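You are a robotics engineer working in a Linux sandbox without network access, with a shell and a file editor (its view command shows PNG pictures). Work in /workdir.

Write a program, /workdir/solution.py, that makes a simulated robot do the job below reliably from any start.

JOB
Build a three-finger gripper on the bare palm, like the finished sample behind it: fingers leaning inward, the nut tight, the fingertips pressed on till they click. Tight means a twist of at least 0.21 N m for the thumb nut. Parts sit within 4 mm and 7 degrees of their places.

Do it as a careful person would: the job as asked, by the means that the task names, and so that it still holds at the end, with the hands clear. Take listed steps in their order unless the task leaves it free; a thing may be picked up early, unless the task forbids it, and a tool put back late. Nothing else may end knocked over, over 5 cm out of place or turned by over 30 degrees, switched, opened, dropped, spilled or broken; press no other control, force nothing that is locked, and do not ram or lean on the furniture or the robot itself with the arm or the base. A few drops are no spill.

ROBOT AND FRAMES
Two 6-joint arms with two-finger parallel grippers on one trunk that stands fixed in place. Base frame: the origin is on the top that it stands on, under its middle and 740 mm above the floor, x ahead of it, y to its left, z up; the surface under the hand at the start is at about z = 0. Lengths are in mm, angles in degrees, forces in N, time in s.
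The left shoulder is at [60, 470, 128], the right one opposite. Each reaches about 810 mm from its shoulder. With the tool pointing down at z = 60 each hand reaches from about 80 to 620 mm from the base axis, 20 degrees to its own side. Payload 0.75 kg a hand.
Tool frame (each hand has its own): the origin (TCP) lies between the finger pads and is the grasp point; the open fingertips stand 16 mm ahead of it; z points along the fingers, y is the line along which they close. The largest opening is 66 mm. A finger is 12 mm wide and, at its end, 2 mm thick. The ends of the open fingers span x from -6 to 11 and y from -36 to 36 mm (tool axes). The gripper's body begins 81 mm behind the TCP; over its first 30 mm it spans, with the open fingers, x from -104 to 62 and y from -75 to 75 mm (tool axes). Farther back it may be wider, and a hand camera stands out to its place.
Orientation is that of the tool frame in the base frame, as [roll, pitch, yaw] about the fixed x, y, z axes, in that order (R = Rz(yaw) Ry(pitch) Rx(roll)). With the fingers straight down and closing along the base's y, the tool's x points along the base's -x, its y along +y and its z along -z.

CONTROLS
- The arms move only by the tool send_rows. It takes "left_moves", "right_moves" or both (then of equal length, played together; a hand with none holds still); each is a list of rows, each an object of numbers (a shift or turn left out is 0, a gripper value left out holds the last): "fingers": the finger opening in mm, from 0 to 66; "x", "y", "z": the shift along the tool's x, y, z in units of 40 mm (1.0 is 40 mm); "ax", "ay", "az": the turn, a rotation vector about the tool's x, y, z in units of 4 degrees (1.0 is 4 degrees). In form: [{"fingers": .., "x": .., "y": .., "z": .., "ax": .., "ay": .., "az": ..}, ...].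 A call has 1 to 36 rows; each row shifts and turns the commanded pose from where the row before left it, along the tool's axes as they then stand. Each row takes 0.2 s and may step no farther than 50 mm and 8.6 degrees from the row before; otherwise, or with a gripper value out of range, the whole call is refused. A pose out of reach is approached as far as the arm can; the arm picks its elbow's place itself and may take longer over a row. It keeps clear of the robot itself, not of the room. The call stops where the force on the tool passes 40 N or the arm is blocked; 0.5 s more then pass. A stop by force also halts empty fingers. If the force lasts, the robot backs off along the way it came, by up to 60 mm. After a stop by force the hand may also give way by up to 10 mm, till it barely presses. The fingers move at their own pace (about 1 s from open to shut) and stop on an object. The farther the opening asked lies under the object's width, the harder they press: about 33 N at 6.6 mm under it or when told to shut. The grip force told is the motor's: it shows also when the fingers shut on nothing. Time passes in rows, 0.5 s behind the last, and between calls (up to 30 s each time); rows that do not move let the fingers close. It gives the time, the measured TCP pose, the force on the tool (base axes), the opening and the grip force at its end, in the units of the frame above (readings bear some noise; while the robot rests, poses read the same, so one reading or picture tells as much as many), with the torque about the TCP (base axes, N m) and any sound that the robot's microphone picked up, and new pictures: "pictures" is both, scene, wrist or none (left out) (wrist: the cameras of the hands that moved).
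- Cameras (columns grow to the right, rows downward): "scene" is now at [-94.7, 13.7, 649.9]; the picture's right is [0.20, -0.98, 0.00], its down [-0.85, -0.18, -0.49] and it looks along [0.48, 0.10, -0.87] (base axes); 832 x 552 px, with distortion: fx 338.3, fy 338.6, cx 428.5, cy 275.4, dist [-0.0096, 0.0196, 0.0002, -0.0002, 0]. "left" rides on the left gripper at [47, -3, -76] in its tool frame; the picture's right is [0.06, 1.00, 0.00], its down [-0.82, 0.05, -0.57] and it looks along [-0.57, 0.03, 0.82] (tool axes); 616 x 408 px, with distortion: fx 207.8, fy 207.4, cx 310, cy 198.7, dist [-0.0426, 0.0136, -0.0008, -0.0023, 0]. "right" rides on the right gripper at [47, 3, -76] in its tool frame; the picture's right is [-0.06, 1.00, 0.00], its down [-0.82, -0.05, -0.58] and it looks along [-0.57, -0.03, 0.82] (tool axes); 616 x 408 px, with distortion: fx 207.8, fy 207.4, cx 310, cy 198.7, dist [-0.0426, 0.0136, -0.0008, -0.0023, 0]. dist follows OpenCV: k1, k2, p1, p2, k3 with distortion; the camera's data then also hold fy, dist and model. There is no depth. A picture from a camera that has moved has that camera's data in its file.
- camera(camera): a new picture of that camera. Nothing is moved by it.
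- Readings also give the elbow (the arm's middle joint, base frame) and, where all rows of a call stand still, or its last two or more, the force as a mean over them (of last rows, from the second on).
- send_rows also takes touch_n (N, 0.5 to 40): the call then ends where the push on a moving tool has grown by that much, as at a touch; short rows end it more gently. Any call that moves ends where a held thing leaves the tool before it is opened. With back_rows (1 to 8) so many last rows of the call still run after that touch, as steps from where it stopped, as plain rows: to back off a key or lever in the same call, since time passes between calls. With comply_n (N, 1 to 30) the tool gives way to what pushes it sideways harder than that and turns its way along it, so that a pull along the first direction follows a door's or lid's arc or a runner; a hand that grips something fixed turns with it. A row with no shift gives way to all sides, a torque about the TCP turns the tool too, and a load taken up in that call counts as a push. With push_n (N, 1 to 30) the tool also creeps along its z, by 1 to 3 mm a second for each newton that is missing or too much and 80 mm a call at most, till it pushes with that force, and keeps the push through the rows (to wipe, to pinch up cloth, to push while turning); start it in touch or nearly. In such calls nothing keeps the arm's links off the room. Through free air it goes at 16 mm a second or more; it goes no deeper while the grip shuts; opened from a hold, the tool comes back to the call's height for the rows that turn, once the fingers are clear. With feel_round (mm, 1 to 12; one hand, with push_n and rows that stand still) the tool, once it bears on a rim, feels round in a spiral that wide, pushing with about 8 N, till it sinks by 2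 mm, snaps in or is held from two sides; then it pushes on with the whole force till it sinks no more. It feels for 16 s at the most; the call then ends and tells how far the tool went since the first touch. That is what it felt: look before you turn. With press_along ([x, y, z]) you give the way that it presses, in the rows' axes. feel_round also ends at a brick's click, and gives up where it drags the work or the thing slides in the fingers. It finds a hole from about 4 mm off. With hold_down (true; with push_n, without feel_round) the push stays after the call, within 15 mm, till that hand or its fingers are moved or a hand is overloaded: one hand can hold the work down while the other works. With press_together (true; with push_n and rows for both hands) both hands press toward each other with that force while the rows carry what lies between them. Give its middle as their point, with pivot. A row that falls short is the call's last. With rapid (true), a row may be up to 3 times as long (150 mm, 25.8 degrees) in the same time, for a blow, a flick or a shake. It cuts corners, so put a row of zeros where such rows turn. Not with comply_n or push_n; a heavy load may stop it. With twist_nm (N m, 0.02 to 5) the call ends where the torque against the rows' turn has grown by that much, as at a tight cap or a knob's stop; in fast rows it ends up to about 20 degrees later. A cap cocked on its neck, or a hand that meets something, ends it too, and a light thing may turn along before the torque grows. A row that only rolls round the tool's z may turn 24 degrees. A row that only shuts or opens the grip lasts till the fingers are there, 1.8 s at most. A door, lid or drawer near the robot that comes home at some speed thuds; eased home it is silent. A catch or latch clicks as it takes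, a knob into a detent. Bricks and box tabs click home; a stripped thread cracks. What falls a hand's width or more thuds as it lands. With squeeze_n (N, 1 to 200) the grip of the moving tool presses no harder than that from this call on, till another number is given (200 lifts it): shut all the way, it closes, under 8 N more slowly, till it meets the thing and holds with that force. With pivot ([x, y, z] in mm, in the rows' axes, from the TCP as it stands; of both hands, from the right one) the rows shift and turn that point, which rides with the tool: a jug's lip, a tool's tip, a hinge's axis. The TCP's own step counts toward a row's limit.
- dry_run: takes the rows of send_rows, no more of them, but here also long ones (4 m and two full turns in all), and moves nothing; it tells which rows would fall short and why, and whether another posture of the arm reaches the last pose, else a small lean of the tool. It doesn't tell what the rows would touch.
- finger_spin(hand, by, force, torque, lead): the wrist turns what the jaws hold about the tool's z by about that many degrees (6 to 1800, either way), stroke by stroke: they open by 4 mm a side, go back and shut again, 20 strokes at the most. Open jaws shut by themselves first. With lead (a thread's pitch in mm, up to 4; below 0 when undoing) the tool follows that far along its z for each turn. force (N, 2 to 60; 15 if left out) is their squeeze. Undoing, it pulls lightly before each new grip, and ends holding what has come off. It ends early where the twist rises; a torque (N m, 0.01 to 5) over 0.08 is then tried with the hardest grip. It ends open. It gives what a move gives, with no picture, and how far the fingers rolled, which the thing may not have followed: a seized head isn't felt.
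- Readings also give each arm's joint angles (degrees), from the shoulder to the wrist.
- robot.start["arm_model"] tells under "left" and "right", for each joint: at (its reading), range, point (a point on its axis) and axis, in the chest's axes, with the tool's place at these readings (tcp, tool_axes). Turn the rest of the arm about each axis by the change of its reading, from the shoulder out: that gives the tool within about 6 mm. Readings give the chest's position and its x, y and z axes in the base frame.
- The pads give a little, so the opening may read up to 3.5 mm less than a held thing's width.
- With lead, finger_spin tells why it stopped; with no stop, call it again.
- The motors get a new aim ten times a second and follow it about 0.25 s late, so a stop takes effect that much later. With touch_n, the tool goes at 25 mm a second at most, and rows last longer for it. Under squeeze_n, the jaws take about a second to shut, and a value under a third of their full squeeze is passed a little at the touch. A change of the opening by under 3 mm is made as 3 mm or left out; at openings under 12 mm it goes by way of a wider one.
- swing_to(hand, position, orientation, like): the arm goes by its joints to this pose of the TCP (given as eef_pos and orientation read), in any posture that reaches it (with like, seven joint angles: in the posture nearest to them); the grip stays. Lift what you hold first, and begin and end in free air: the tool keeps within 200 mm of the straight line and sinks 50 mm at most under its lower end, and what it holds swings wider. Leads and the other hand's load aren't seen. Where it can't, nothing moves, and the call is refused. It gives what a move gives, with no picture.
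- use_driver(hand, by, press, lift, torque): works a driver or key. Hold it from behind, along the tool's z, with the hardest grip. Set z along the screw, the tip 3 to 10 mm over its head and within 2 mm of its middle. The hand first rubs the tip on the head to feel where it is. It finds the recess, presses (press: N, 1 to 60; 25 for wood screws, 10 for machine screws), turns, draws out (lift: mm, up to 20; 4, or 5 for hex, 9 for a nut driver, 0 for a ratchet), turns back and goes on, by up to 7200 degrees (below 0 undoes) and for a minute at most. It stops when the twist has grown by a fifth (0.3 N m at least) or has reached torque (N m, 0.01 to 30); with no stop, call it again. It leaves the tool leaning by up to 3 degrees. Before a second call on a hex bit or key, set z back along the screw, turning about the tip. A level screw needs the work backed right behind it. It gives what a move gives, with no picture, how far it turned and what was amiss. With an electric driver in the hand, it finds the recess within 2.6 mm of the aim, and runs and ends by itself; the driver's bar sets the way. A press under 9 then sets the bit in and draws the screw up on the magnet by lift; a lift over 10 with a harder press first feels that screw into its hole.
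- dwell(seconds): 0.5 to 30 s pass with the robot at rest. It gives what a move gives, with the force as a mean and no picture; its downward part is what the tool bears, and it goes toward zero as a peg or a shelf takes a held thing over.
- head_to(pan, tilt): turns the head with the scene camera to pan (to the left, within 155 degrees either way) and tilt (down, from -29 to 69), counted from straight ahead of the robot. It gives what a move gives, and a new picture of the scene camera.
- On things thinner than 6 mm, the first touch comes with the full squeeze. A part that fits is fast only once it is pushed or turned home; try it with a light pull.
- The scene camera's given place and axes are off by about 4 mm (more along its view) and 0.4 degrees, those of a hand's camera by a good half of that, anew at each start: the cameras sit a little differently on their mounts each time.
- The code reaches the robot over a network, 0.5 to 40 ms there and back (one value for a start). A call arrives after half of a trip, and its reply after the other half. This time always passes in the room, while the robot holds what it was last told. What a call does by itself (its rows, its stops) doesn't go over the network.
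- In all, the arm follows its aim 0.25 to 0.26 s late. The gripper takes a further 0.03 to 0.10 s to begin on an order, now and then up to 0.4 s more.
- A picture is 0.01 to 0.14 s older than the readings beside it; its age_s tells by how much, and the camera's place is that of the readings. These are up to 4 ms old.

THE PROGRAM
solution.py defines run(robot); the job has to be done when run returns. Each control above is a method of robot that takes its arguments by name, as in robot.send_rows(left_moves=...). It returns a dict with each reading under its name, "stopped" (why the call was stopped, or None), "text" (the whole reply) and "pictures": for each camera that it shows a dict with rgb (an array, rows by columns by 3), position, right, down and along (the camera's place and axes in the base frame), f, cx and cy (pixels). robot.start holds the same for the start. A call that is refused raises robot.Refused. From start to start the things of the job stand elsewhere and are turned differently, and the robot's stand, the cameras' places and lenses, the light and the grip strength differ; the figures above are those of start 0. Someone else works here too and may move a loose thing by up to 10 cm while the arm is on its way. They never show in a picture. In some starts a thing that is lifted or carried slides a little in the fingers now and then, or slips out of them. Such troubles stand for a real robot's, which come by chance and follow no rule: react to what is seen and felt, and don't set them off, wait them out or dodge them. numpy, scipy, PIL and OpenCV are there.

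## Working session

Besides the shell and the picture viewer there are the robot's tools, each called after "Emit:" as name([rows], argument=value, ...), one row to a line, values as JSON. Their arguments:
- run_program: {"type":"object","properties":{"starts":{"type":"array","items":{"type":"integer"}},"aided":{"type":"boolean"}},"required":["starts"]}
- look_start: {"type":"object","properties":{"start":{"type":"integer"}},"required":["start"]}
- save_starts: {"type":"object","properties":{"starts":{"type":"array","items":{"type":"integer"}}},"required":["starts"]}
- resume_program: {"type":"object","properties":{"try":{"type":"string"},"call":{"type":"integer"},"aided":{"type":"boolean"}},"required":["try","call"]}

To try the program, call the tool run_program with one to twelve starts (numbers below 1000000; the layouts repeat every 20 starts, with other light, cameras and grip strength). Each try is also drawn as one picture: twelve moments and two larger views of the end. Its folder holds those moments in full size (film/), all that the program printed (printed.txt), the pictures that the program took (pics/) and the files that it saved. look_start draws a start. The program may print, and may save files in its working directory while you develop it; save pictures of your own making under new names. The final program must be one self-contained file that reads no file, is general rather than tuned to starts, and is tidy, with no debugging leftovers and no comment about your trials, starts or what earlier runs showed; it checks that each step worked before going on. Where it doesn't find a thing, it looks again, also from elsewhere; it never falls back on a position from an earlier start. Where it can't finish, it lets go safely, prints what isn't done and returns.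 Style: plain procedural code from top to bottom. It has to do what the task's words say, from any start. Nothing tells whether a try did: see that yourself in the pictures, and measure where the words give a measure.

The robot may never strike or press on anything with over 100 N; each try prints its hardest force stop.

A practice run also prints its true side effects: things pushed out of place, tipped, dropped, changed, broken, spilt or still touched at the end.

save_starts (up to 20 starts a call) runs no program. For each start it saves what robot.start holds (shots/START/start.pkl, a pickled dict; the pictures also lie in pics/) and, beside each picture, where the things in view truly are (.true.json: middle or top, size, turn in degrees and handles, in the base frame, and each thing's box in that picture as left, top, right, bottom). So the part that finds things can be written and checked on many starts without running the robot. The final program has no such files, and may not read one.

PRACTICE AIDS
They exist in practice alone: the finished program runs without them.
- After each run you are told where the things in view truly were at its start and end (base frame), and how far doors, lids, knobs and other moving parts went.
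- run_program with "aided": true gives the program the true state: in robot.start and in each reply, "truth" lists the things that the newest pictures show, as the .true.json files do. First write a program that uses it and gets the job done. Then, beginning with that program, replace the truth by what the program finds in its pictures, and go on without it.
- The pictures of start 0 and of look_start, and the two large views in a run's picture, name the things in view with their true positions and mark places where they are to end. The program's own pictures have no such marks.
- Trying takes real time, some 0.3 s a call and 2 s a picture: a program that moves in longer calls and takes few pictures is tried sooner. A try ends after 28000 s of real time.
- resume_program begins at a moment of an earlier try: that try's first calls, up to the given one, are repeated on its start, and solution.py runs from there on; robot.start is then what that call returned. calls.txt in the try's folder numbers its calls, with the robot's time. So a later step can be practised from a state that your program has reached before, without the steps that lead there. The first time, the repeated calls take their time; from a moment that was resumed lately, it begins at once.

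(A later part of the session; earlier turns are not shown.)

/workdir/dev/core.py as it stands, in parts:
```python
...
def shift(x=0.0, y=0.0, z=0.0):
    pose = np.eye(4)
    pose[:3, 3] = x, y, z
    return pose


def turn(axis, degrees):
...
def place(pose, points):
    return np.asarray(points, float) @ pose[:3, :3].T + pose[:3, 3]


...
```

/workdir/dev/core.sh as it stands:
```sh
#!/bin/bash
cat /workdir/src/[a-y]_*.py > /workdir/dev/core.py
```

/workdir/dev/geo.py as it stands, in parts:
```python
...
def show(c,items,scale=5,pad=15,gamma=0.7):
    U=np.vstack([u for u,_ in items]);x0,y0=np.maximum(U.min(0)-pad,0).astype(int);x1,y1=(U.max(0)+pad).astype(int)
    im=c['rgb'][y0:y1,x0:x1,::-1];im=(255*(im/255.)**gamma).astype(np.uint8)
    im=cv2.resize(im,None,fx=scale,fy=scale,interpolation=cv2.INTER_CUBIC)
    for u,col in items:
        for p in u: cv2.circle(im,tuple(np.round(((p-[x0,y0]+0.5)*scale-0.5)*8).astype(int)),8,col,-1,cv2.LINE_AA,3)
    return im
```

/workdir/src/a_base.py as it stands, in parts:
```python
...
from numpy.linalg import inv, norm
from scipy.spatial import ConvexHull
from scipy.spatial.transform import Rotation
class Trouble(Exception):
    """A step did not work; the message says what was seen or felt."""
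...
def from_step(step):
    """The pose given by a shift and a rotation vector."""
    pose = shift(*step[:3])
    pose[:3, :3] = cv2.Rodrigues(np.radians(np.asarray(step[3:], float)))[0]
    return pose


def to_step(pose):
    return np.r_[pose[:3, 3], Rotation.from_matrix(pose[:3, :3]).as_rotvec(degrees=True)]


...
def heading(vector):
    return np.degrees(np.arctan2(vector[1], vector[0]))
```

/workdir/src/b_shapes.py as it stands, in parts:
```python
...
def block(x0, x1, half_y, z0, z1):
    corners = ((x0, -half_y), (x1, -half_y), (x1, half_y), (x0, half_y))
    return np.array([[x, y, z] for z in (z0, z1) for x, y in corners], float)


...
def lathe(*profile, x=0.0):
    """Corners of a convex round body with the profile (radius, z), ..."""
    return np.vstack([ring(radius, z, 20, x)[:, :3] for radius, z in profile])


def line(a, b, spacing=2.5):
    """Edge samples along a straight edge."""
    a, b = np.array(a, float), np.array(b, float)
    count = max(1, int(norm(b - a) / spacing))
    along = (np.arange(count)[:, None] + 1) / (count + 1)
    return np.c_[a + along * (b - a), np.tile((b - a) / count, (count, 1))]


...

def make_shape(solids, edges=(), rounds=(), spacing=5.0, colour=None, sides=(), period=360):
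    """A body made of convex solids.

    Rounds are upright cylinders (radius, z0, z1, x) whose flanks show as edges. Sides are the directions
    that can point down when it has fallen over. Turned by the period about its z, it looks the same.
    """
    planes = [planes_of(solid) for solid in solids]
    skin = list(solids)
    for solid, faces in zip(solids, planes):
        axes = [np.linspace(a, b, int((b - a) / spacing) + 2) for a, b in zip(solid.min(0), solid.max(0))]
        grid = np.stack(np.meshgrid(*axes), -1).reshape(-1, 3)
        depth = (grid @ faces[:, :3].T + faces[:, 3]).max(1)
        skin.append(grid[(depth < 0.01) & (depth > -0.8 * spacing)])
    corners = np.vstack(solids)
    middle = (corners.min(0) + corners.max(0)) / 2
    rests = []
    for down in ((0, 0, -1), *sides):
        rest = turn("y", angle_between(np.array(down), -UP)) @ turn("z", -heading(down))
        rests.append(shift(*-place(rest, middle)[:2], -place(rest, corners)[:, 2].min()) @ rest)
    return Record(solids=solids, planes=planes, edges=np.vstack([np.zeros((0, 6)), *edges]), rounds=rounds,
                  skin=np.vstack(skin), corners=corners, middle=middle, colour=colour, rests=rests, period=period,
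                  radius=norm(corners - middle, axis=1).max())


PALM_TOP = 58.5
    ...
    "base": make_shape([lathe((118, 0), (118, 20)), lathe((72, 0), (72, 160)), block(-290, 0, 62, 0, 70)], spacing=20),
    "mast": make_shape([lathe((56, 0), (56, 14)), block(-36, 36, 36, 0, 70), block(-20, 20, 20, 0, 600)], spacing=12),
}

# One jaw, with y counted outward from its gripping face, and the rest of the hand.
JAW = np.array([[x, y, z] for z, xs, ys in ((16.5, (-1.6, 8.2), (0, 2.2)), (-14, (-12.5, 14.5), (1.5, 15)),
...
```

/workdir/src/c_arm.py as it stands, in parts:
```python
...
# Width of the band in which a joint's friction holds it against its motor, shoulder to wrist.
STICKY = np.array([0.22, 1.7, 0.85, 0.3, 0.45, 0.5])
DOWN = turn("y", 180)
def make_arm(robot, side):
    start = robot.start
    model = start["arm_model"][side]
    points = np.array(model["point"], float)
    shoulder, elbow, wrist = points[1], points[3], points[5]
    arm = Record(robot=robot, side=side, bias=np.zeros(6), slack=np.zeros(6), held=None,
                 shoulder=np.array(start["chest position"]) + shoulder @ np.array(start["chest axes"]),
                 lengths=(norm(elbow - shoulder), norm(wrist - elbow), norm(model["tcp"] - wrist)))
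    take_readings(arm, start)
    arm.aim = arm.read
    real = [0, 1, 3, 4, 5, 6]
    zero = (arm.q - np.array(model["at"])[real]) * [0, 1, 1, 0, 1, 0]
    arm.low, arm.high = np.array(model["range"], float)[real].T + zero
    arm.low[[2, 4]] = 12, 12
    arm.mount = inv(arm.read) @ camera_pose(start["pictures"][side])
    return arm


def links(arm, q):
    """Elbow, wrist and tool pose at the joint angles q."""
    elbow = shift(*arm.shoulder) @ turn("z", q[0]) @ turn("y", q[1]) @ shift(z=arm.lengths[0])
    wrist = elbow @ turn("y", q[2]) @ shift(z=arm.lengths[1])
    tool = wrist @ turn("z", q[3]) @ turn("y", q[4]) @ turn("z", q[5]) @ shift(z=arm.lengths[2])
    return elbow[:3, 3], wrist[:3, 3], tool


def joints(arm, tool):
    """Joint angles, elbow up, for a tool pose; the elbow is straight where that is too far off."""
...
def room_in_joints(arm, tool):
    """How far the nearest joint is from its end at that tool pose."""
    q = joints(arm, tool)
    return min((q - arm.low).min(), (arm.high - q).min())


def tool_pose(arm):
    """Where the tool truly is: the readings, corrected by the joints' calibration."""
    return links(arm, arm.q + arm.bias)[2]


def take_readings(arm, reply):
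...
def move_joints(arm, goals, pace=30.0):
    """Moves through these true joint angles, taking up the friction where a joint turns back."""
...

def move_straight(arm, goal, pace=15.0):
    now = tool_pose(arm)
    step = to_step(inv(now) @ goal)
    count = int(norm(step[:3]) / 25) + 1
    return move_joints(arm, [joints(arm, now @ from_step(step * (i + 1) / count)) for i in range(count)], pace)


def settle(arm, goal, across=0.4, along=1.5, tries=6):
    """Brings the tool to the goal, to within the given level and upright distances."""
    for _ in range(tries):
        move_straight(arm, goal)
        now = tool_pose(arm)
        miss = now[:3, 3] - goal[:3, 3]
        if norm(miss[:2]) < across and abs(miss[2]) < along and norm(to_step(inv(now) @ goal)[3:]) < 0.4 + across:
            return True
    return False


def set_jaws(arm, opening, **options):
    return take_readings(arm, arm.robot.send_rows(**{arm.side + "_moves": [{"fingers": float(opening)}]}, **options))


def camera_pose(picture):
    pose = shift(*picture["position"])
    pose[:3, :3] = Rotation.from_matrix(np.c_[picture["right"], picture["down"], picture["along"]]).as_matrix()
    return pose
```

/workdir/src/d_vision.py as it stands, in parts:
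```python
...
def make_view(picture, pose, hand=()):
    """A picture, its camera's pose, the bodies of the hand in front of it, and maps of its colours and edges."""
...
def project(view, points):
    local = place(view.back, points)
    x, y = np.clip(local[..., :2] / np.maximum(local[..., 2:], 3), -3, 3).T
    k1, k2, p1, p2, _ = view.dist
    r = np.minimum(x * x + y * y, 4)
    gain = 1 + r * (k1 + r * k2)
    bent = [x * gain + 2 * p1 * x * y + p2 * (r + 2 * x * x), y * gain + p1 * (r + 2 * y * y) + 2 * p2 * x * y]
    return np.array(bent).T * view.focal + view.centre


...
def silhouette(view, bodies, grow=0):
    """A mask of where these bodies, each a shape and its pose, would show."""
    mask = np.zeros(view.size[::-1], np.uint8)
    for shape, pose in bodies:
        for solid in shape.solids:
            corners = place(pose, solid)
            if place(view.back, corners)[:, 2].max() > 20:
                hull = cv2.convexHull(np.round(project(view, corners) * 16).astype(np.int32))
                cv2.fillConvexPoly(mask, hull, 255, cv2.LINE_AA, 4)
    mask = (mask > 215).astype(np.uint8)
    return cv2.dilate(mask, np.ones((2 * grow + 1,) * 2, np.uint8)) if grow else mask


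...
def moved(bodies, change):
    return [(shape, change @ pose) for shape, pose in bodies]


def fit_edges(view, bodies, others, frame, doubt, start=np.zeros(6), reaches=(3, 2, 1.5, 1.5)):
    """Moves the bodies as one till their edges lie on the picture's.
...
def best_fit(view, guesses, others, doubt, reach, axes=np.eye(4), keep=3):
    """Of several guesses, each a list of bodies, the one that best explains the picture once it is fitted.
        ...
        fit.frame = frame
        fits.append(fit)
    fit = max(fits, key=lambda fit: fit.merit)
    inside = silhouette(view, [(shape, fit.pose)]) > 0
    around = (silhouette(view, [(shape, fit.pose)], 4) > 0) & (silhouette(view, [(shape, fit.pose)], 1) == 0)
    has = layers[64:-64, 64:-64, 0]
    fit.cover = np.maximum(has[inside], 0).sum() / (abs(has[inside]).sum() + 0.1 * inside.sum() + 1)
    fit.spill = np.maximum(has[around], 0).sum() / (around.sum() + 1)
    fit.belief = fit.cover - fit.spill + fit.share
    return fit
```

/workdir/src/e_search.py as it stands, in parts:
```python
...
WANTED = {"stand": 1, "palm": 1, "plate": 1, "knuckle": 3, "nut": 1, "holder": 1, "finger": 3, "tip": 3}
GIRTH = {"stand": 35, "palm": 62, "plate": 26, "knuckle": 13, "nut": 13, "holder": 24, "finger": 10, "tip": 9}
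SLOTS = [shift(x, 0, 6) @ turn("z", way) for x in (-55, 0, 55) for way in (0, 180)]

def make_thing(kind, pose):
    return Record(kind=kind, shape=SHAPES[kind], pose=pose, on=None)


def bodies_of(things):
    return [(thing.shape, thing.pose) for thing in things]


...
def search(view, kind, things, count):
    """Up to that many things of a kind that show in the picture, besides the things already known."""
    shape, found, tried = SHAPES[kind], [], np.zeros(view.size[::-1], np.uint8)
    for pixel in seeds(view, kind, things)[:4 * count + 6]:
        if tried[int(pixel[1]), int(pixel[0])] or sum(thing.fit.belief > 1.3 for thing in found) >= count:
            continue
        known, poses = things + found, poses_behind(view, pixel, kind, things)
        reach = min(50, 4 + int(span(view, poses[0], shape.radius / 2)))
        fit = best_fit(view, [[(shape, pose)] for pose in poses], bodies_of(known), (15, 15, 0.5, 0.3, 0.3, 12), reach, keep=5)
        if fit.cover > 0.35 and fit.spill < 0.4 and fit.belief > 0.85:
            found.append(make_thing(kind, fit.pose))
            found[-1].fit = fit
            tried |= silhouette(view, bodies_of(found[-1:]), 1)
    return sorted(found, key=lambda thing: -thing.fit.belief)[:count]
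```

View /tmp/a.png

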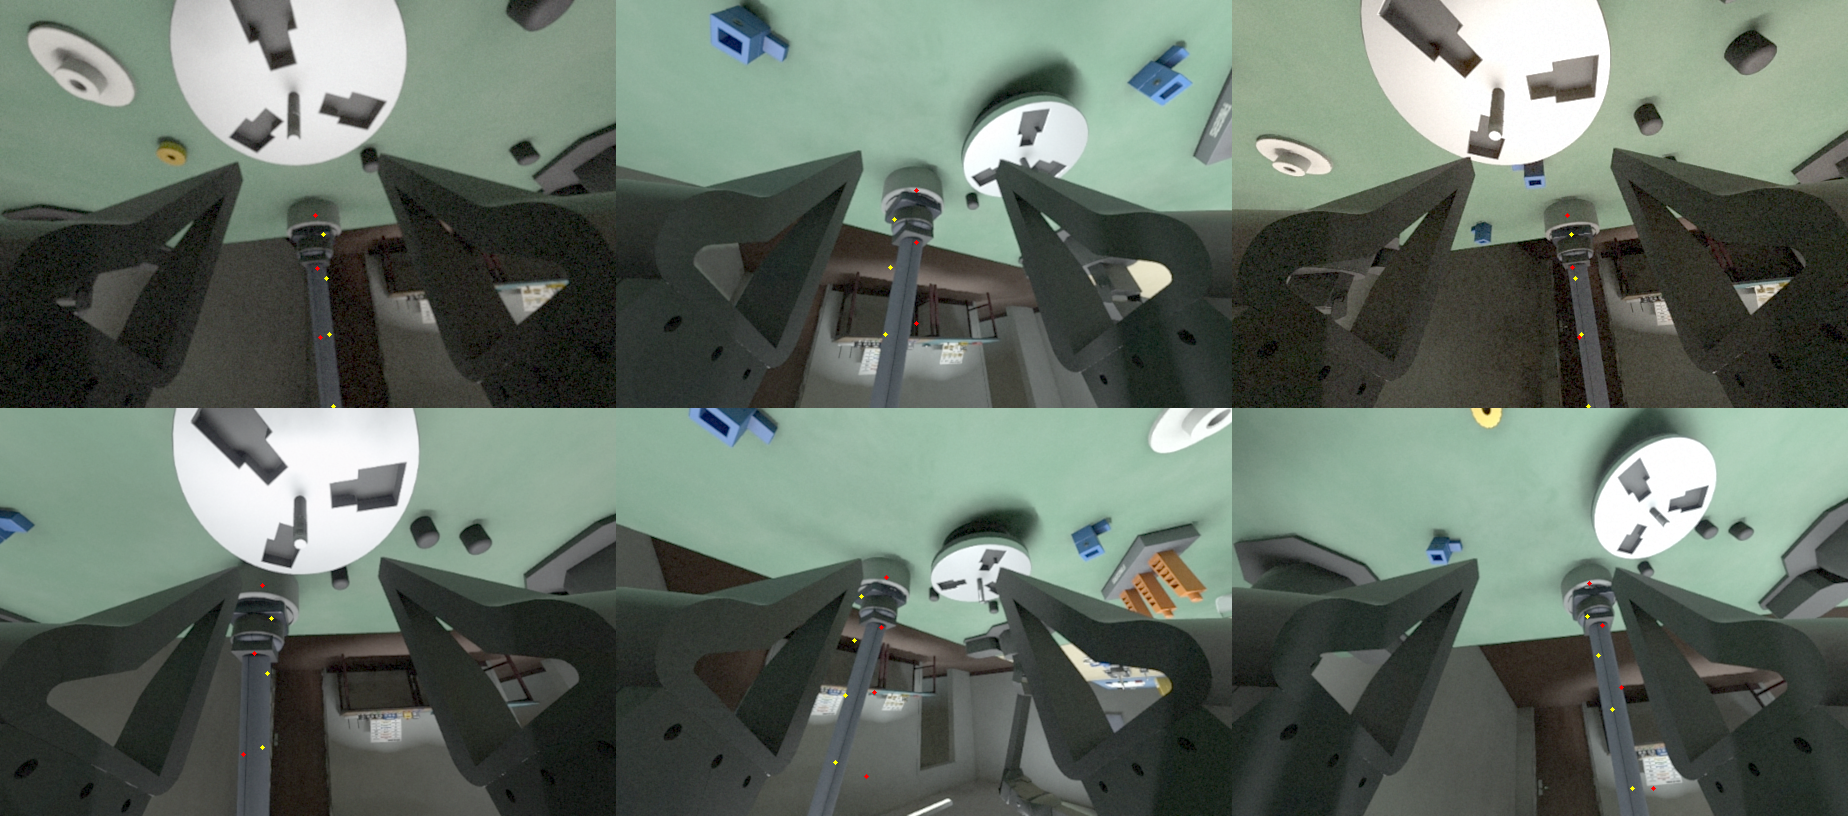

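```bash
cd /workdir; python3 - <<'E'
p='/workdir/src/b_shapes.py';s=open(p).read()
s=s.replace('''make_shape([lathe((56, 0), (56, 14)), block(-36, 36, 36, 0, 70), block(-20, 20, 20, 0, 600)], spacing=12)''','''make_shape([lathe((55, 0), (55, 48)), block(-42, 42, 38, 48, 108),
                        place(shift(z=90) @ turn("y", -24), block(-24, 24, 22, 0, 520))], spacing=12)''')
open(p,'w').write(s)
p='/workdir/src/d_vision.py';s=open(p).read()
s=s.replace('np.clip(local[..., :2] / np.maximum(local[..., 2:], 3), -3, 3).T','(local[..., :2] / np.maximum(local[..., 2:], 5)).T')
s=s.replace('''    r = np.minimum(x * x + y * y, 4)
    gain = 1 + r * (k1 + r * k2)
    bent = [x * gain + 2 * p1 * x * y + p2 * (r + 2 * x * x), y * gain + p1 * (r + 2 * y * y) + 2 * p2 * x * y]
''','''    r = np.minimum(x * x + y * y, 3)
    gain = 1 + r * (k1 + r * k2) + np.clip(2 * (p1 * y + p2 * x), -0.02, 0.02)
    bent = [x * gain + p2 * r, y * gain + p1 * r]
''')
s=s.replace('''            if place(view.back, corners)[:, 2].max() > 20:
                hull''','''            depth = place(view.back, corners)[:, 2] - 8
            if depth.max() > 0:
                if depth.min() < 0:
                    front, behind = corners[depth > 0], corners[depth <= 0]
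                    share = depth[depth > 0, None] / (depth[depth > 0, None] - depth[depth <= 0])
                    cuts = front[:, None] + share[..., None] * (behind - front[:, None])
                    corners = np.vstack([front, *cuts])
                hull''')
open(p,'w').write(s)
E
dev/core.sh; cd dev; export OMP_NUM_THREADS=1 OPENBLAS_NUM_THREADS=1; python3 t_scene.py $(seq 0 19)
```

```text
../shots/0/pics/000_scene.png 3.4s stand MISSING 1
../shots/1/pics/000_scene.png 4.3s stand MISSING 1
../shots/2/pics/000_scene.png 4.5s stand MISSING 1
../shots/3/pics/000_scene.png 5.0s stand MISSING 1
../shots/4/pics/000_scene.png 5.6s stand MISSING 1
../shots/5/pics/000_scene.png 6.9s stand MISSING 1
../shots/6/pics/000_scene.png 4.9s finger !!54/0/90(c0.75 s0.00 e0.97)
../shots/7/pics/000_scene.png 3.8s 
../shots/8/pics/000_scene.png 4.4s 
../shots/9/pics/000_scene.png 7.4s stand MISSING 1 | finger !!610/93/105(c0.83 s0.23 e0.72)
../shots/10/pics/000_scene.png 4.9s stand MISSING 1 | nut !!148/0/90(c0.63 s0.00 e0.67) | tip !!397/0/0(c0.72 s0.00 e0.78)
../shots/11/pics/000_scene.png 4.2s stand MISSING 1
../shots/12/pics/000_scene.png 6.3s stand MISSING 1
../shots/13/pics/000_scene.png 4.7s stand MISSING 1
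../shots/14/pics/000_scene.png 3.7s 
../shots/15/pics/000_scene.png 3.7s finger !!24/-158/0(c0.70 s0.26 e0.79) MISSING 2
../shots/16/pics/000_scene.png 4.8s stand MISSING 1
../shots/17/pics/000_scene.png 5.2s stand MISSING 1
../shots/18/pics/000_scene.png 4.6s stand MISSING 1
../shots/19/pics/000_scene.png 4.0s stand MISSING 1
palm [0.8 0.  0.6] [0.84 0.   0.84] [0.87 0.   0.98]
plate [0.83 0.   0.69] [0.88 0.   0.79] [0.9  0.   0.92]
knuckle [0.68 0.   0.88] [0.74 0.   0.94] [0.8  0.07 0.99]
nut [0.63 0.   0.67] [0.75 0.   0.9 ] [0.82 0.   1.  ]
holder [0.77 0.07 0.52] [0.79 0.11 0.85] [0.82 0.15 0.98]
finger [0.67 0.   0.62] [0.73 0.   0.81] [0.83 0.26 0.97]
tip [0.42 0.   0.78] [0.49 0.   0.95] [0.72 0.   0.97]
stand [0.38 0.01 0.67] [0.41 0.07 0.71] [0.41 0.12 0.75]
```

```bash
cd /workdir; python3 - <<'E'
p='/workdir/src/b_shapes.py';s=open(p).read()
i=s.index('# One jaw, with y')
s=s[:i]+'''# One jaw, with y counted outward from its gripping face; its mirror image; and the rest of the hand.
JAW = np.array([[x, y, z] for z, xs, ys in ((16.5, (-1.6, 8.2), (0, 2.2)), (-14, (-12.5, 14.5), (1.5, 15)),
                                            (-44, (-25, 28), (4, 27)), (-81, (-24, 26), (6, 27)))
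                for x in xs for y in ys], float)
JAW_EDGES = np.vstack([line((8.2, 0, 16), (-1.6, 0, 16), 1.5), line((-2.5, 0.25, 13.5), (-19, 4.8, -32), 2),
                       line((8.5, 2.8, 14.5), (13.7, 13.8, -11.3), 2)])
JAWS = {side: make_shape([JAW * [1, side, 1]], [JAW_EDGES * [1, side, 1, 1, side, 1]], spacing=8) for side in (1, -1)}
HAND = make_shape([block(-30, 30, 78, -125, -81), block(-106, 0, 26, -135, -81), block(20, 64, 12, -95, -64),
                   block(-35, 35, 35, -225, -110)], spacing=15)


'''
s=s.replace("colour=None, sides=(), period=360","colour=None, sides=(), period=360")
open(p,'w').write(s)

p='/workdir/src/c_arm.py';s=open(p).read()
s=s.replace("STICKY = np.array([0.22, 1.7, 0.85, 0.3, 0.45, 0.5])","STICKY = np.array([0.2, 1.5, 0.45, 0.1, 0.12, 0.25])\n# Stiffness of the joints in N mm per degree.\nSTIFFNESS = np.array([2500, 4500, 4000, 1000, 2100, 500])")
s=s.replace("held=None,\n","held=None, grip=None,\n")
i=s.index('def move_straight');j=s.index('def set_jaws')
s=s[:i]+'''def move_straight(arm, goal, pace=15.0):
    now = tool_pose(arm)
    step = to_step(inv(now) @ goal)
    count = int(norm(step[:3]) / 25) + 1
    return move_joints(arm, [joints(arm, now @ from_step(step * (i + 1) / count)) for i in range(count)], pace)


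def joint_rates(arm, point):
    """How a point of the tool (given in its frame) shifts and the tool turns, per degree of each joint."""
    now, rates = tool_pose(arm), []
    for step in 0.01 * np.eye(6):
        then = links(arm, arm.q + arm.bias + step)[2]
        rates.append(np.r_[place(then, point) - place(now, point), to_step(then @ inv(now))[3:]] * 100)
    return np.array(rates).T


def miss_of(arm, goal, point):
    now = tool_pose(arm)
    return np.r_[place(goal, point) - place(now, point), to_step(goal @ inv(now))[3:]]


def nudge(arm, goal, point):
    """A small move to the goal that is exact for the point. The sticky shoulder is not turned back for a trifle."""
    rates, miss = joint_rates(arm, point), miss_of(arm, goal, point)
    change = np.linalg.solve(rates, miss)
    if abs(change[1]) < 0.6 and change[1] * arm.slack[1] < 0.1:
        weights = np.array([5, 5, 2, 1, 1, 1])
        rates[:, 1] = 0
        change = np.linalg.lstsq(rates * weights[:, None], miss * weights, rcond=None)[0]
    return move_joints(arm, [arm.q + arm.bias + change], 8)


def settle(arm, goal, point=(0, 0, 0), across=0.4, along=1.5, tries=8):
    """Brings the tool to the goal, its point to within the given level and upright distances."""
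    if norm(miss_of(arm, goal, point)) > 12:
        move_straight(arm, goal)
    for _ in range(tries):
        miss = miss_of(arm, goal, point)
        if norm(miss[:2]) < across and abs(miss[2]) < along and abs(miss[5]) < 0.4 + across and norm(miss[3:]) < 1.6:
            break
        nudge(arm, goal, point)


'''+s[j:]
open(p,'w').write(s)

p='/workdir/src/e_search.py';s=open(p).read()
s=s.replace('''GIRTH = {"stand": 35, "palm": 62, "plate": 26, "knuckle": 13, "nut": 13, "holder": 24, "finger": 10, "tip": 9}
''','''# Half the thickness of each kind's blob, and the share of its outline that its colour fills from afar.
GIRTH = {"stand": 35, "palm": 62, "plate": 26, "knuckle": 13, "nut": 13, "holder": 24, "finger": 10, "tip": 9}
FILL = {"stand": 0.35, "palm": 0.8, "plate": 0.85, "knuckle": 0.72, "nut": 0.72, "holder": 0.75, "finger": 0.7, "tip": 0.5}
''')
s=s.replace('''        if fit.cover > 0.35 and fit.spill < 0.4 and fit.belief > 0.85:
''','''        fit.belief = min(1, fit.cover / FILL[kind]) - fit.spill + fit.share
        if fit.cover > 0.6 * FILL[kind] and fit.spill < 0.4 and fit.belief > 1.2:
''').replace("thing.fit.belief > 1.3","thing.fit.belief > 1.65")
open(p,'w').write(s)
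p='/workdir/src/d_vision.py';s=open(p).read()
s=s.replace("    fit.belief = fit.cover - fit.spill + fit.share\n","")
open(p,'w').write(s)
E
cat > src/f_paths.py <<'E'


# ---------------------------------------------------------------- keeping clear

def jaws_at(tool, opening):
    return [(jaw, tool @ shift(y=side * opening / 2)) for side, jaw in JAWS.items()]


def cloud_of(bodies):
    return np.vstack([place(pose, shape.skin) for shape, pose in bodies])


def gap(bodies, cloud):
    """The least distance from these bodies to the points, as far as it is under 40 mm."""
    least = 40.0
    for shape, pose in bodies:
        near = place(inv(pose), cloud[norm(cloud - place(pose, shape.middle), axis=1) < shape.radius + least])
        for faces in shape.planes if len(near) else ():
            least = min(least, (near @ faces[:, :3].T + faces[:, 3]).max(1).min())
    return least


def lowest(bodies):
    return min(place(pose, shape.corners)[:, 2].min() for shape, pose in bodies)


def clearance(arm, q, opening, cloud, load=()):
    """How near the arm comes to the table or the points. The load is bodies in the tool's frame."""
    elbow, wrist, tool = links(arm, q)
    bodies = [(HAND, tool)] + jaws_at(tool, opening) + moved(load, tool)
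    forearm = wrist - elbow
    high = cloud[cloud[:, 2] > min(elbow[2], wrist[2]) - 90]
    along = np.clip((high - elbow) @ forearm / (forearm @ forearm), 0, 1)
    beside = norm(high - elbow - along[:, None] * forearm, axis=1).min(initial=100) - 42
    return min(gap(bodies, cloud), lowest(bodies), beside)


def obstacles(cell, arm, but=()):
    """Points on everything that this arm could run into."""
    other = cell.arms["left" if arm.side == "right" else "right"]
    things = [thing for thing in cell.things if thing is not arm.held and not any(thing is skip for skip in but)]
    return cloud_of(bodies_of(things) + [(HAND, tool_pose(other))] + jaws_at(tool_pose(other), other.opening))


def travel(cell, arm, goal):
    """Takes the tool to the goal by the lowest way that is clear."""
    cloud = obstacles(cell, arm)
    load = [(arm.held.shape, arm.grip)] if arm.held else []
    start, end = arm.q + arm.bias, joints(arm, goal)

    def raised(q, degrees):
        return q + [0, -degrees, 0, 0, np.clip(degrees, 0, max(0, arm.high[4] - 6 - q[4])) * (abs(q[3]) < 30), 0]

    def drawn_in(q, degrees):
        return np.r_[q[0], raised(q, 0)[1] * 0 - 5 - degrees, 95, 0, 85, q[5]]

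    def worst(way):
        least = 40.0
        for a, b in zip([start] + way, way):
            length = norm((b - a) * [8, 9, 6, 4, 4, 2])
            for t in np.linspace(0, 1, int(length / 18) + 2):
                q = a + t * (b - a)
                allowed = min(room_at_start + 2.5 * norm(q - start), room_at_end + 2.5 * norm(q - end), 25)
                least = min(least, clearance(arm, q, arm.opening, cloud, load) - allowed)
                if least < -25:
                    return least
        return least

    room_at_start, room_at_end = (clearance(arm, q, arm.opening, cloud, load) - 3 for q in (start, end))
    ways = [[end]] + [[raised(start, up), raised(end, up), end] for up in (4, 8, 13, 19, 26)]
    ways += [[raised(start, up), drawn_in(start, 0), drawn_in(end, 0), raised(end, up), end] for up in (5, 15)]
    scores = []
    for way in ways:
        scores.append(worst(way))
        if scores[-1] >= 0:
            break
    if max(scores) < -15:
        raise Trouble(f"the {arm.side} arm has no clear way")
    return move_joints(arm, ways[int(np.argmax(scores))])


def park(cell, arm):
    """Takes the arm out of the scene camera's view of the table and out of the other arm's way."""
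    goal = shift(300, arm.shoulder[1], 280) @ DOWN
    if norm(miss_of(arm, goal, np.zeros(3))) > 40:
        travel(cell, arm, goal)
E
sed -i 's/raised(q, 0)\[1\] \* 0 - 5 - degrees/-5/; s/def drawn_in(q, degrees)/def drawn_in(q)/; s/drawn_in(start, 0), drawn_in(end, 0)/drawn_in(start), drawn_in(end)/' src/f_paths.py
cat > src/g_look.py <<'E'


# ---------------------------------------------------------------- looking

def scene_view(cell):
    picture = cell.robot.head_to(pan=0, tilt=64)["pictures"]["scene"]
    return make_view(picture, cell.scene_error @ camera_pose(picture))


def wrist_view(arm):
    reply = take_readings(arm, arm.robot.send_rows(**{arm.side + "_moves": [{}]}, pictures="wrist"))
    tool = tool_pose(arm)
    return make_view(reply["pictures"][arm.side], tool @ arm.mount, jaws_at(tool, arm.opening))


def all_but(cell, things):
    return bodies_of([other for other in cell.things if not any(other is thing for thing in things)])


def first_survey(cell):
    view = scene_view(cell)
    for kind, count in WANTED.items():
        found = search(view, kind, cell.things, count)
        cell.things += found + [make_thing("sample", stand.pose) for stand in found if kind == "stand"]
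    cell.palm = [thing for thing in cell.things if thing.kind == "palm"][0]


def calibrate_mount(arm, view):
    """Finds how the camera sits on the hand from where the jaws show."""
    tool = view.pose @ inv(arm.mount)
    jaws = [(Record(**{**vars(jaw), "planes": []}), pose) for jaw, pose in view.hand]
    bare = Record(**{**vars(view), "hand": []})
    fit = fit_edges(bare, jaws, [], view.pose, (2, 2, 2, 0.25, 0.25, 0.25), reaches=(9, 6, 4, 3, 2, 1.5, 1.5))
    return inv(tool) @ inv(fit.change) @ view.pose, fit.share


def viewpoint(cell, arm, outward, sideways, roll):
    """A pose from which the hand's camera sees the whole palm, leaning and rolled about as asked, or None."""
    top = place(cell.palm.pose, (0, 0, PALM_TOP))
    cloud = obstacles(cell, arm)
    for lean in range(outward, 61, 8):
        for distance in (105, 140):
            pose = (shift(*top) @ turn("z", heading(top - arm.shoulder)) @ turn("y", -lean) @ turn("x", sideways)
                    @ turn("z", roll) @ DOWN @ shift(-25, 0, -distance))
            if room_in_joints(arm, pose) > 12 and clearance(arm, joints(arm, pose), 66, cloud) > 35:
                return pose
    return None


def solve_biases(cell, sights, seen_from_scene):
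    """The joints' offsets and the palm's pose that agree best with all sights of the palm. Returns the worst misfit."""
    arms = list(cell.arms.values())

    def misfits(values):
        palm = seen_from_scene @ shift(*values[12:14]) @ turn("z", values[14])
        biases = dict(zip(cell.arms, (values[:6], values[6:12])))
        each = [to_step(inv(palm) @ links(arm, q + biases[arm.side])[2] @ arm.mount @ seen) for arm, q, seen in sights]
        return np.r_[(np.array(each) / [0.7, 0.7, 0.7, 0.25, 0.25, 0.25]).ravel(), values[:12] / 2.5, values[12:] / [7, 7, 3]]

    solution = least_squares(misfits, np.zeros(15))
    for arm, bias in zip(arms, (solution.x[:6], solution.x[6:12])):
        arm.bias = bias
    cell.palm.pose = seen_from_scene @ shift(*solution.x[12:14]) @ turn("z", solution.x[14])
    cell.log("  misfit", solution.fun[:-15].reshape(-1, 6)[-1], solution.x)
    return abs(solution.fun[:-15]).max()


def calibrate(cell):
    """The joints' readings are some degrees off. Each hand looks at the palm from several sides to learn by how much."""
    seen_from_scene, sights = cell.palm.pose, []
    for arm in cell.arms.values():
        mounts = []
        for outward, sideways, roll in ((10, 0, 0), (-10, 0, -90), (40, 20, 0), (40, -20, 30), (0, 0, 110)):
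            goal = viewpoint(cell, arm, outward, sideways, roll)
            if goal is None:
                continue
            travel(cell, arm, goal)
            view = wrist_view(arm)
            mounts.append(calibrate_mount(arm, view))
            guesses = [[(cell.palm.shape, cell.palm.pose @ turn("z", yaw))] for yaw in (-5, 0, 5)]
            fit = best_fit(view, guesses, all_but(cell, [cell.palm]), (20, 20, 20, 4, 4, 6), 56, keep=2)
            cell.log(arm.side, "palm", fit.share, fit.amount, fit.cover, to_step(inv(cell.palm.pose) @ fit.pose),
                     "mount", to_step(inv(arm.mount) @ mounts[-1][0]), mounts[-1][1])
            if fit.share < 0.55:
                raise Trouble("the palm is not where it was seen")
            sights.append((arm, arm.q, view.back @ fit.pose))
            good = [to_step(inv(arm.mount) @ mount) for mount, share in mounts if share > 0.6]
            arm.next_mount = arm.mount @ from_step(np.median(good, axis=0)) if good else arm.mount
            solve_biases(cell, sights, seen_from_scene)
        arm.mount = arm.next_mount
        park(cell, arm)
    if solve_biases(cell, sights, seen_from_scene) > 8:
        raise Trouble("the sights of the palm disagree")
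    error = shift(*(cell.palm.pose - seen_from_scene)[:3, 3])
    cell.scene_error = error @ cell.scene_error
    for thing in cell.things:
        if thing.kind not in ("palm", "mast", "base"):
            thing.pose = error @ thing.pose
E
sed -i 's/^from scipy.spatial import ConvexHull/from scipy.optimize import least_squares\nfrom scipy.spatial import ConvexHull/' src/a_base.py
cat > dev/x_common.py <<'E'


def make_cell(robot):
    import pickle, time
    np.set_printoptions(suppress=True, precision=2, linewidth=200)
    out = open("out.txt", "w")
    cell = Record(robot=robot, arms={side: make_arm(robot, side) for side in ("left", "right")}, scene_error=np.eye(4))
    cell.things = [make_thing("mast", np.eye(4))] + [make_thing("base", shift(*arm.shoulder[:2])) for arm in cell.arms.values()]
    cell.log = lambda *a: print(*[round(float(x), 2) if isinstance(x, (float, np.floating)) else x for x in a], file=out, flush=True)
    return cell
E
cat > dev/x_cal.py <<'E'


def run(robot):
    import pickle
    cell = make_cell(robot)
    for arm in cell.arms.values():
        park(cell, arm)
    first_survey(cell)
    for t in cell.things[3:]: cell.log(t.kind, t.pose[:3, 3], heading(t.pose[:2, 0]), t.pose[2, 2])
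    calibrate(cell)
    arm = cell.arms["right"]; shots = []
    for kind, views in (("finger", ((0, 0, 70), (180, 0, 70), (90, 0, 50), (270, 0, 50), (45, 0, 40), (225, 20, 40))), ("tip", ((0, 0, 30), (0, 35, 30), (120, 0, 10)))):
        things = sorted([t for t in cell.things if t.kind == kind], key=lambda t: norm(t.pose[:2, 3] - arm.shoulder[:2]))
        t = things[1] if kind == "finger" else things[0]
        for yaw, tilt, back in views:
            goal = t.pose @ shift(z=75 if kind == "finger" else 25) @ turn("z", yaw) @ turn("y", -tilt) @ DOWN @ shift(z=-back)
            if room_in_joints(arm, goal) < 5 or clearance(arm, joints(arm, goal), 66, obstacles(cell, arm)) < 12: continue
            travel(cell, arm, goal); settle(arm, goal, across=2, along=3)
            r = take_readings(arm, robot.send_rows(right_moves=[{}], pictures="wrist"))
            shots.append((kind, r["pictures"]["right"], tool_pose(arm), arm.mount, arm.opening))
    park(cell, arm)
    pickle.dump((shots, [(t.kind, t.pose) for t in cell.things]), open("log.pkl", "wb"))
E
dev/core.sh; dev/mk.sh dev/x_common.py dev/x_cal.py
```

```text
896 solution.py
```

Emit:
run_program(starts=[3,15,19])

```text
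start 3: the program ran to its end; ended at 138 s after 45 calls; force stops 0; side effects: none; picture: runs/010_start3/film.png
truly, at the start (base frame, mm): gripper palm middle [278.0, -44.0, 48.0], turned 151.0 degrees; clamp plate middle [305.0, 119.0, 11.0], turned -151.0 degrees; knuckle middle [432.0, 97.0, 19.0], turned 28.0 degrees; gripper finger middle [390.0, -191.0, 55.0], turned -76.0 degrees; knuckle middle [444.0, 19.0, 19.0], turned 25.0 degrees; gripper finger middle [403.0, -245.0, 55.0], turned -76.0 degrees; knuckle middle [341.0, 335.0, 19.0], turned -72.0 degrees; gripper finger middle [416.0, -298.0, 55.0], turned -76.0 degrees; thumb nut middle [213.0, 122.0, 8.0], turned 84.0 degrees; rubber fingertip middle [142.0, -103.0, 14.0], turned -67.0 degrees; rubber fingertip middle [274.0, -207.0, 14.0], turned -107.0 degrees; rubber fingertip middle [104.0, -301.0, 14.0], turned -65.0 degrees; finger holder middle [404.0, -248.0, 12.0], turned -76.0 degrees
truly, at the end (base frame, mm): gripper palm middle [278.0, -44.0, 48.0], turned 151.0 degrees; clamp plate middle [305.0, 119.0, 11.0], turned -151.0 degrees; knuckle middle [432.0, 97.0, 19.0], turned 28.0 degrees; gripper finger middle [390.0, -191.0, 55.0], turned -76.0 degrees; knuckle middle [444.0, 19.0, 19.0], turned 25.0 degrees; gripper finger middle [403.0, -245.0, 55.0], turned -76.0 degrees; knuckle middle [341.0, 335.0, 19.0], turned -72.0 degrees; gripper finger middle [416.0, -298.0, 55.0], turned -76.0 degrees; thumb nut middle [213.0, 122.0, 8.0], turned 84.0 degrees; rubber fingertip middle [142.0, -103.0, 14.0], turned -67.0 degrees; rubber fingertip middle [274.0, -207.0, 14.0], turned -107.0 degrees; rubber fingertip middle [104.0, -301.0, 14.0], turned -65.0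 degrees; safety goggles middle [590.0, -540.0, 37.0], turned -77.0 degrees; finger holder middle [404.0, -248.0, 12.0], turned -76.0 degrees; calculator middle [590.0, 540.0, 10.0], turned -91.0 degrees

start 15: the program crashed; ended at 82 s after 25 calls; force stops 0; side effects: none; picture: runs/010_start15/film.png
truly, at the start (base frame, mm): gripper palm middle [296.0, -31.0, 48.0], turned 37.0 degrees; clamp plate middle [62.0, 98.0, 11.0], turned -130.0 degrees; knuckle middle [245.0, 304.0, 19.0], turned 127.0 degrees; gripper finger middle [347.0, -202.0, 55.0], turned -52.0 degrees; knuckle middle [144.0, 96.0, 19.0], turned -16.0 degrees; gripper finger middle [381.0, -245.0, 55.0], turned -52.0 degrees; knuckle middle [302.0, 297.0, 19.0], turned 72.0 degrees; gripper finger middle [415.0, -288.0, 55.0], turned -52.0 degrees; thumb nut middle [283.0, 204.0, 8.0], turned 62.0 degrees; rubber fingertip middle [123.0, -78.0, 14.0], turned -82.0 degrees; rubber fingertip middle [274.0, -175.0, 14.0], turned -84.0 degrees; rubber fingertip middle [182.0, -204.0, 14.0], turned 95.0 degrees; finger holder middle [383.0, -248.0, 12.0], turned -52.0 degrees
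truly, at the end (base frame, mm): gripper palm middle [296.0, -31.0, 48.0], turned 37.0 degrees; clamp plate middle [62.0, 98.0, 11.0], turned -130.0 degrees; knuckle middle [245.0, 304.0, 19.0], turned 127.0 degrees; gripper finger middle [347.0, -202.0, 55.0], turned -52.0 degrees; knuckle middle [144.0, 96.0, 19.0], turned -16.0 degrees; gripper finger middle [381.0, -245.0, 55.0], turned -52.0 degrees; knuckle middle [302.0, 297.0, 19.0], turned 72.0 degrees; gripper finger middle [415.0, -288.0, 55.0], turned -52.0 degrees; thumb nut middle [283.0, 204.0, 8.0], turned 62.0 degrees; rubber fingertip middle [123.0, -78.0, 14.0], turned -82.0 degrees; rubber fingertip middle [274.0, -175.0, 14.0], turned -84.0 degrees; rubber fingertip middle [182.0, -204.0, 14.0], turned 95.0 degrees; finger holder middle [383.0, -248.0, 12.0], turned -52.0 degrees; safety goggles middle [590.0, -540.0, 37.0], turned -77.0 degrees; calculator middle [590.0, 540.0, 10.0], turned -91.0 degrees
Traceback (most recent call last):
  File "solution.py", line 888, in run
    t = things[1] if kind == "finger" else things[0]
        ~~~~~~^^^
IndexError: list index out of range

start 19: the program ran to its end; ended at 129 s after 44 calls; force stops 0; side effects: none; picture: runs/010_start19/film.png
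truly, at the start (base frame, mm): gripper palm middle [357.0, 111.0, 48.0], turned -87.0 degrees; clamp plate middle [351.0, 313.0, 11.0], turned 38.0 degrees; knuckle middle [127.0, 258.0, 19.0], turned 140.0 degrees; gripper finger middle [349.0, -76.0, 55.0], turned -62.0 degrees; knuckle middle [445.0, 268.0, 19.0], turned -67.0 degrees; gripper finger middle [375.0, -125.0, 55.0], turned -62.0 degrees; knuckle middle [217.0, 116.0, 19.0], turned 95.0 degrees; gripper finger middle [400.0, -174.0, 55.0], turned -62.0 degrees; thumb nut middle [278.0, 414.0, 8.0], turned -7.0 degrees; rubber fingertip middle [209.0, -33.0, 14.0], turned -72.0 degrees; rubber fingertip middle [192.0, -118.0, 14.0], turned -42.0 degrees; rubber fingertip middle [276.0, -213.0, 14.0], turned -105.0 degrees; finger holder middle [376.0, -128.0, 12.0], turned -62.0 degrees
truly, at the end (base frame, mm): gripper palm middle [357.0, 111.0, 48.0], turned -87.0 degrees; clamp plate middle [351.0, 313.0, 11.0], turned 38.0 degrees; knuckle middle [127.0, 258.0, 19.0], turned 140.0 degrees; gripper finger middle [349.0, -76.0, 55.0], turned -62.0 degrees; knuckle middle [445.0, 268.0, 19.0], turned -67.0 degrees; gripper finger middle [375.0, -125.0, 55.0], turned -62.0 degrees; knuckle middle [217.0, 116.0, 19.0], turned 95.0 degrees; gripper finger middle [400.0, -174.0, 55.0], turned -62.0 degrees; thumb nut middle [278.0, 414.0, 8.0], turned -7.0 degrees; rubber fingertip middle [209.0, -33.0, 14.0], turned -72.0 degrees; rubber fingertip middle [192.0, -118.0, 14.0], turned -42.0 degrees; rubber fingertip middle [194.0, -161.0, 14.0], turned -97.0 degrees; safety goggles middle [640.0, -440.0, 37.0], turned -77.0 degrees; finger holder middle [376.0, -128.0, 12.0], turned -62.0 degrees
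```

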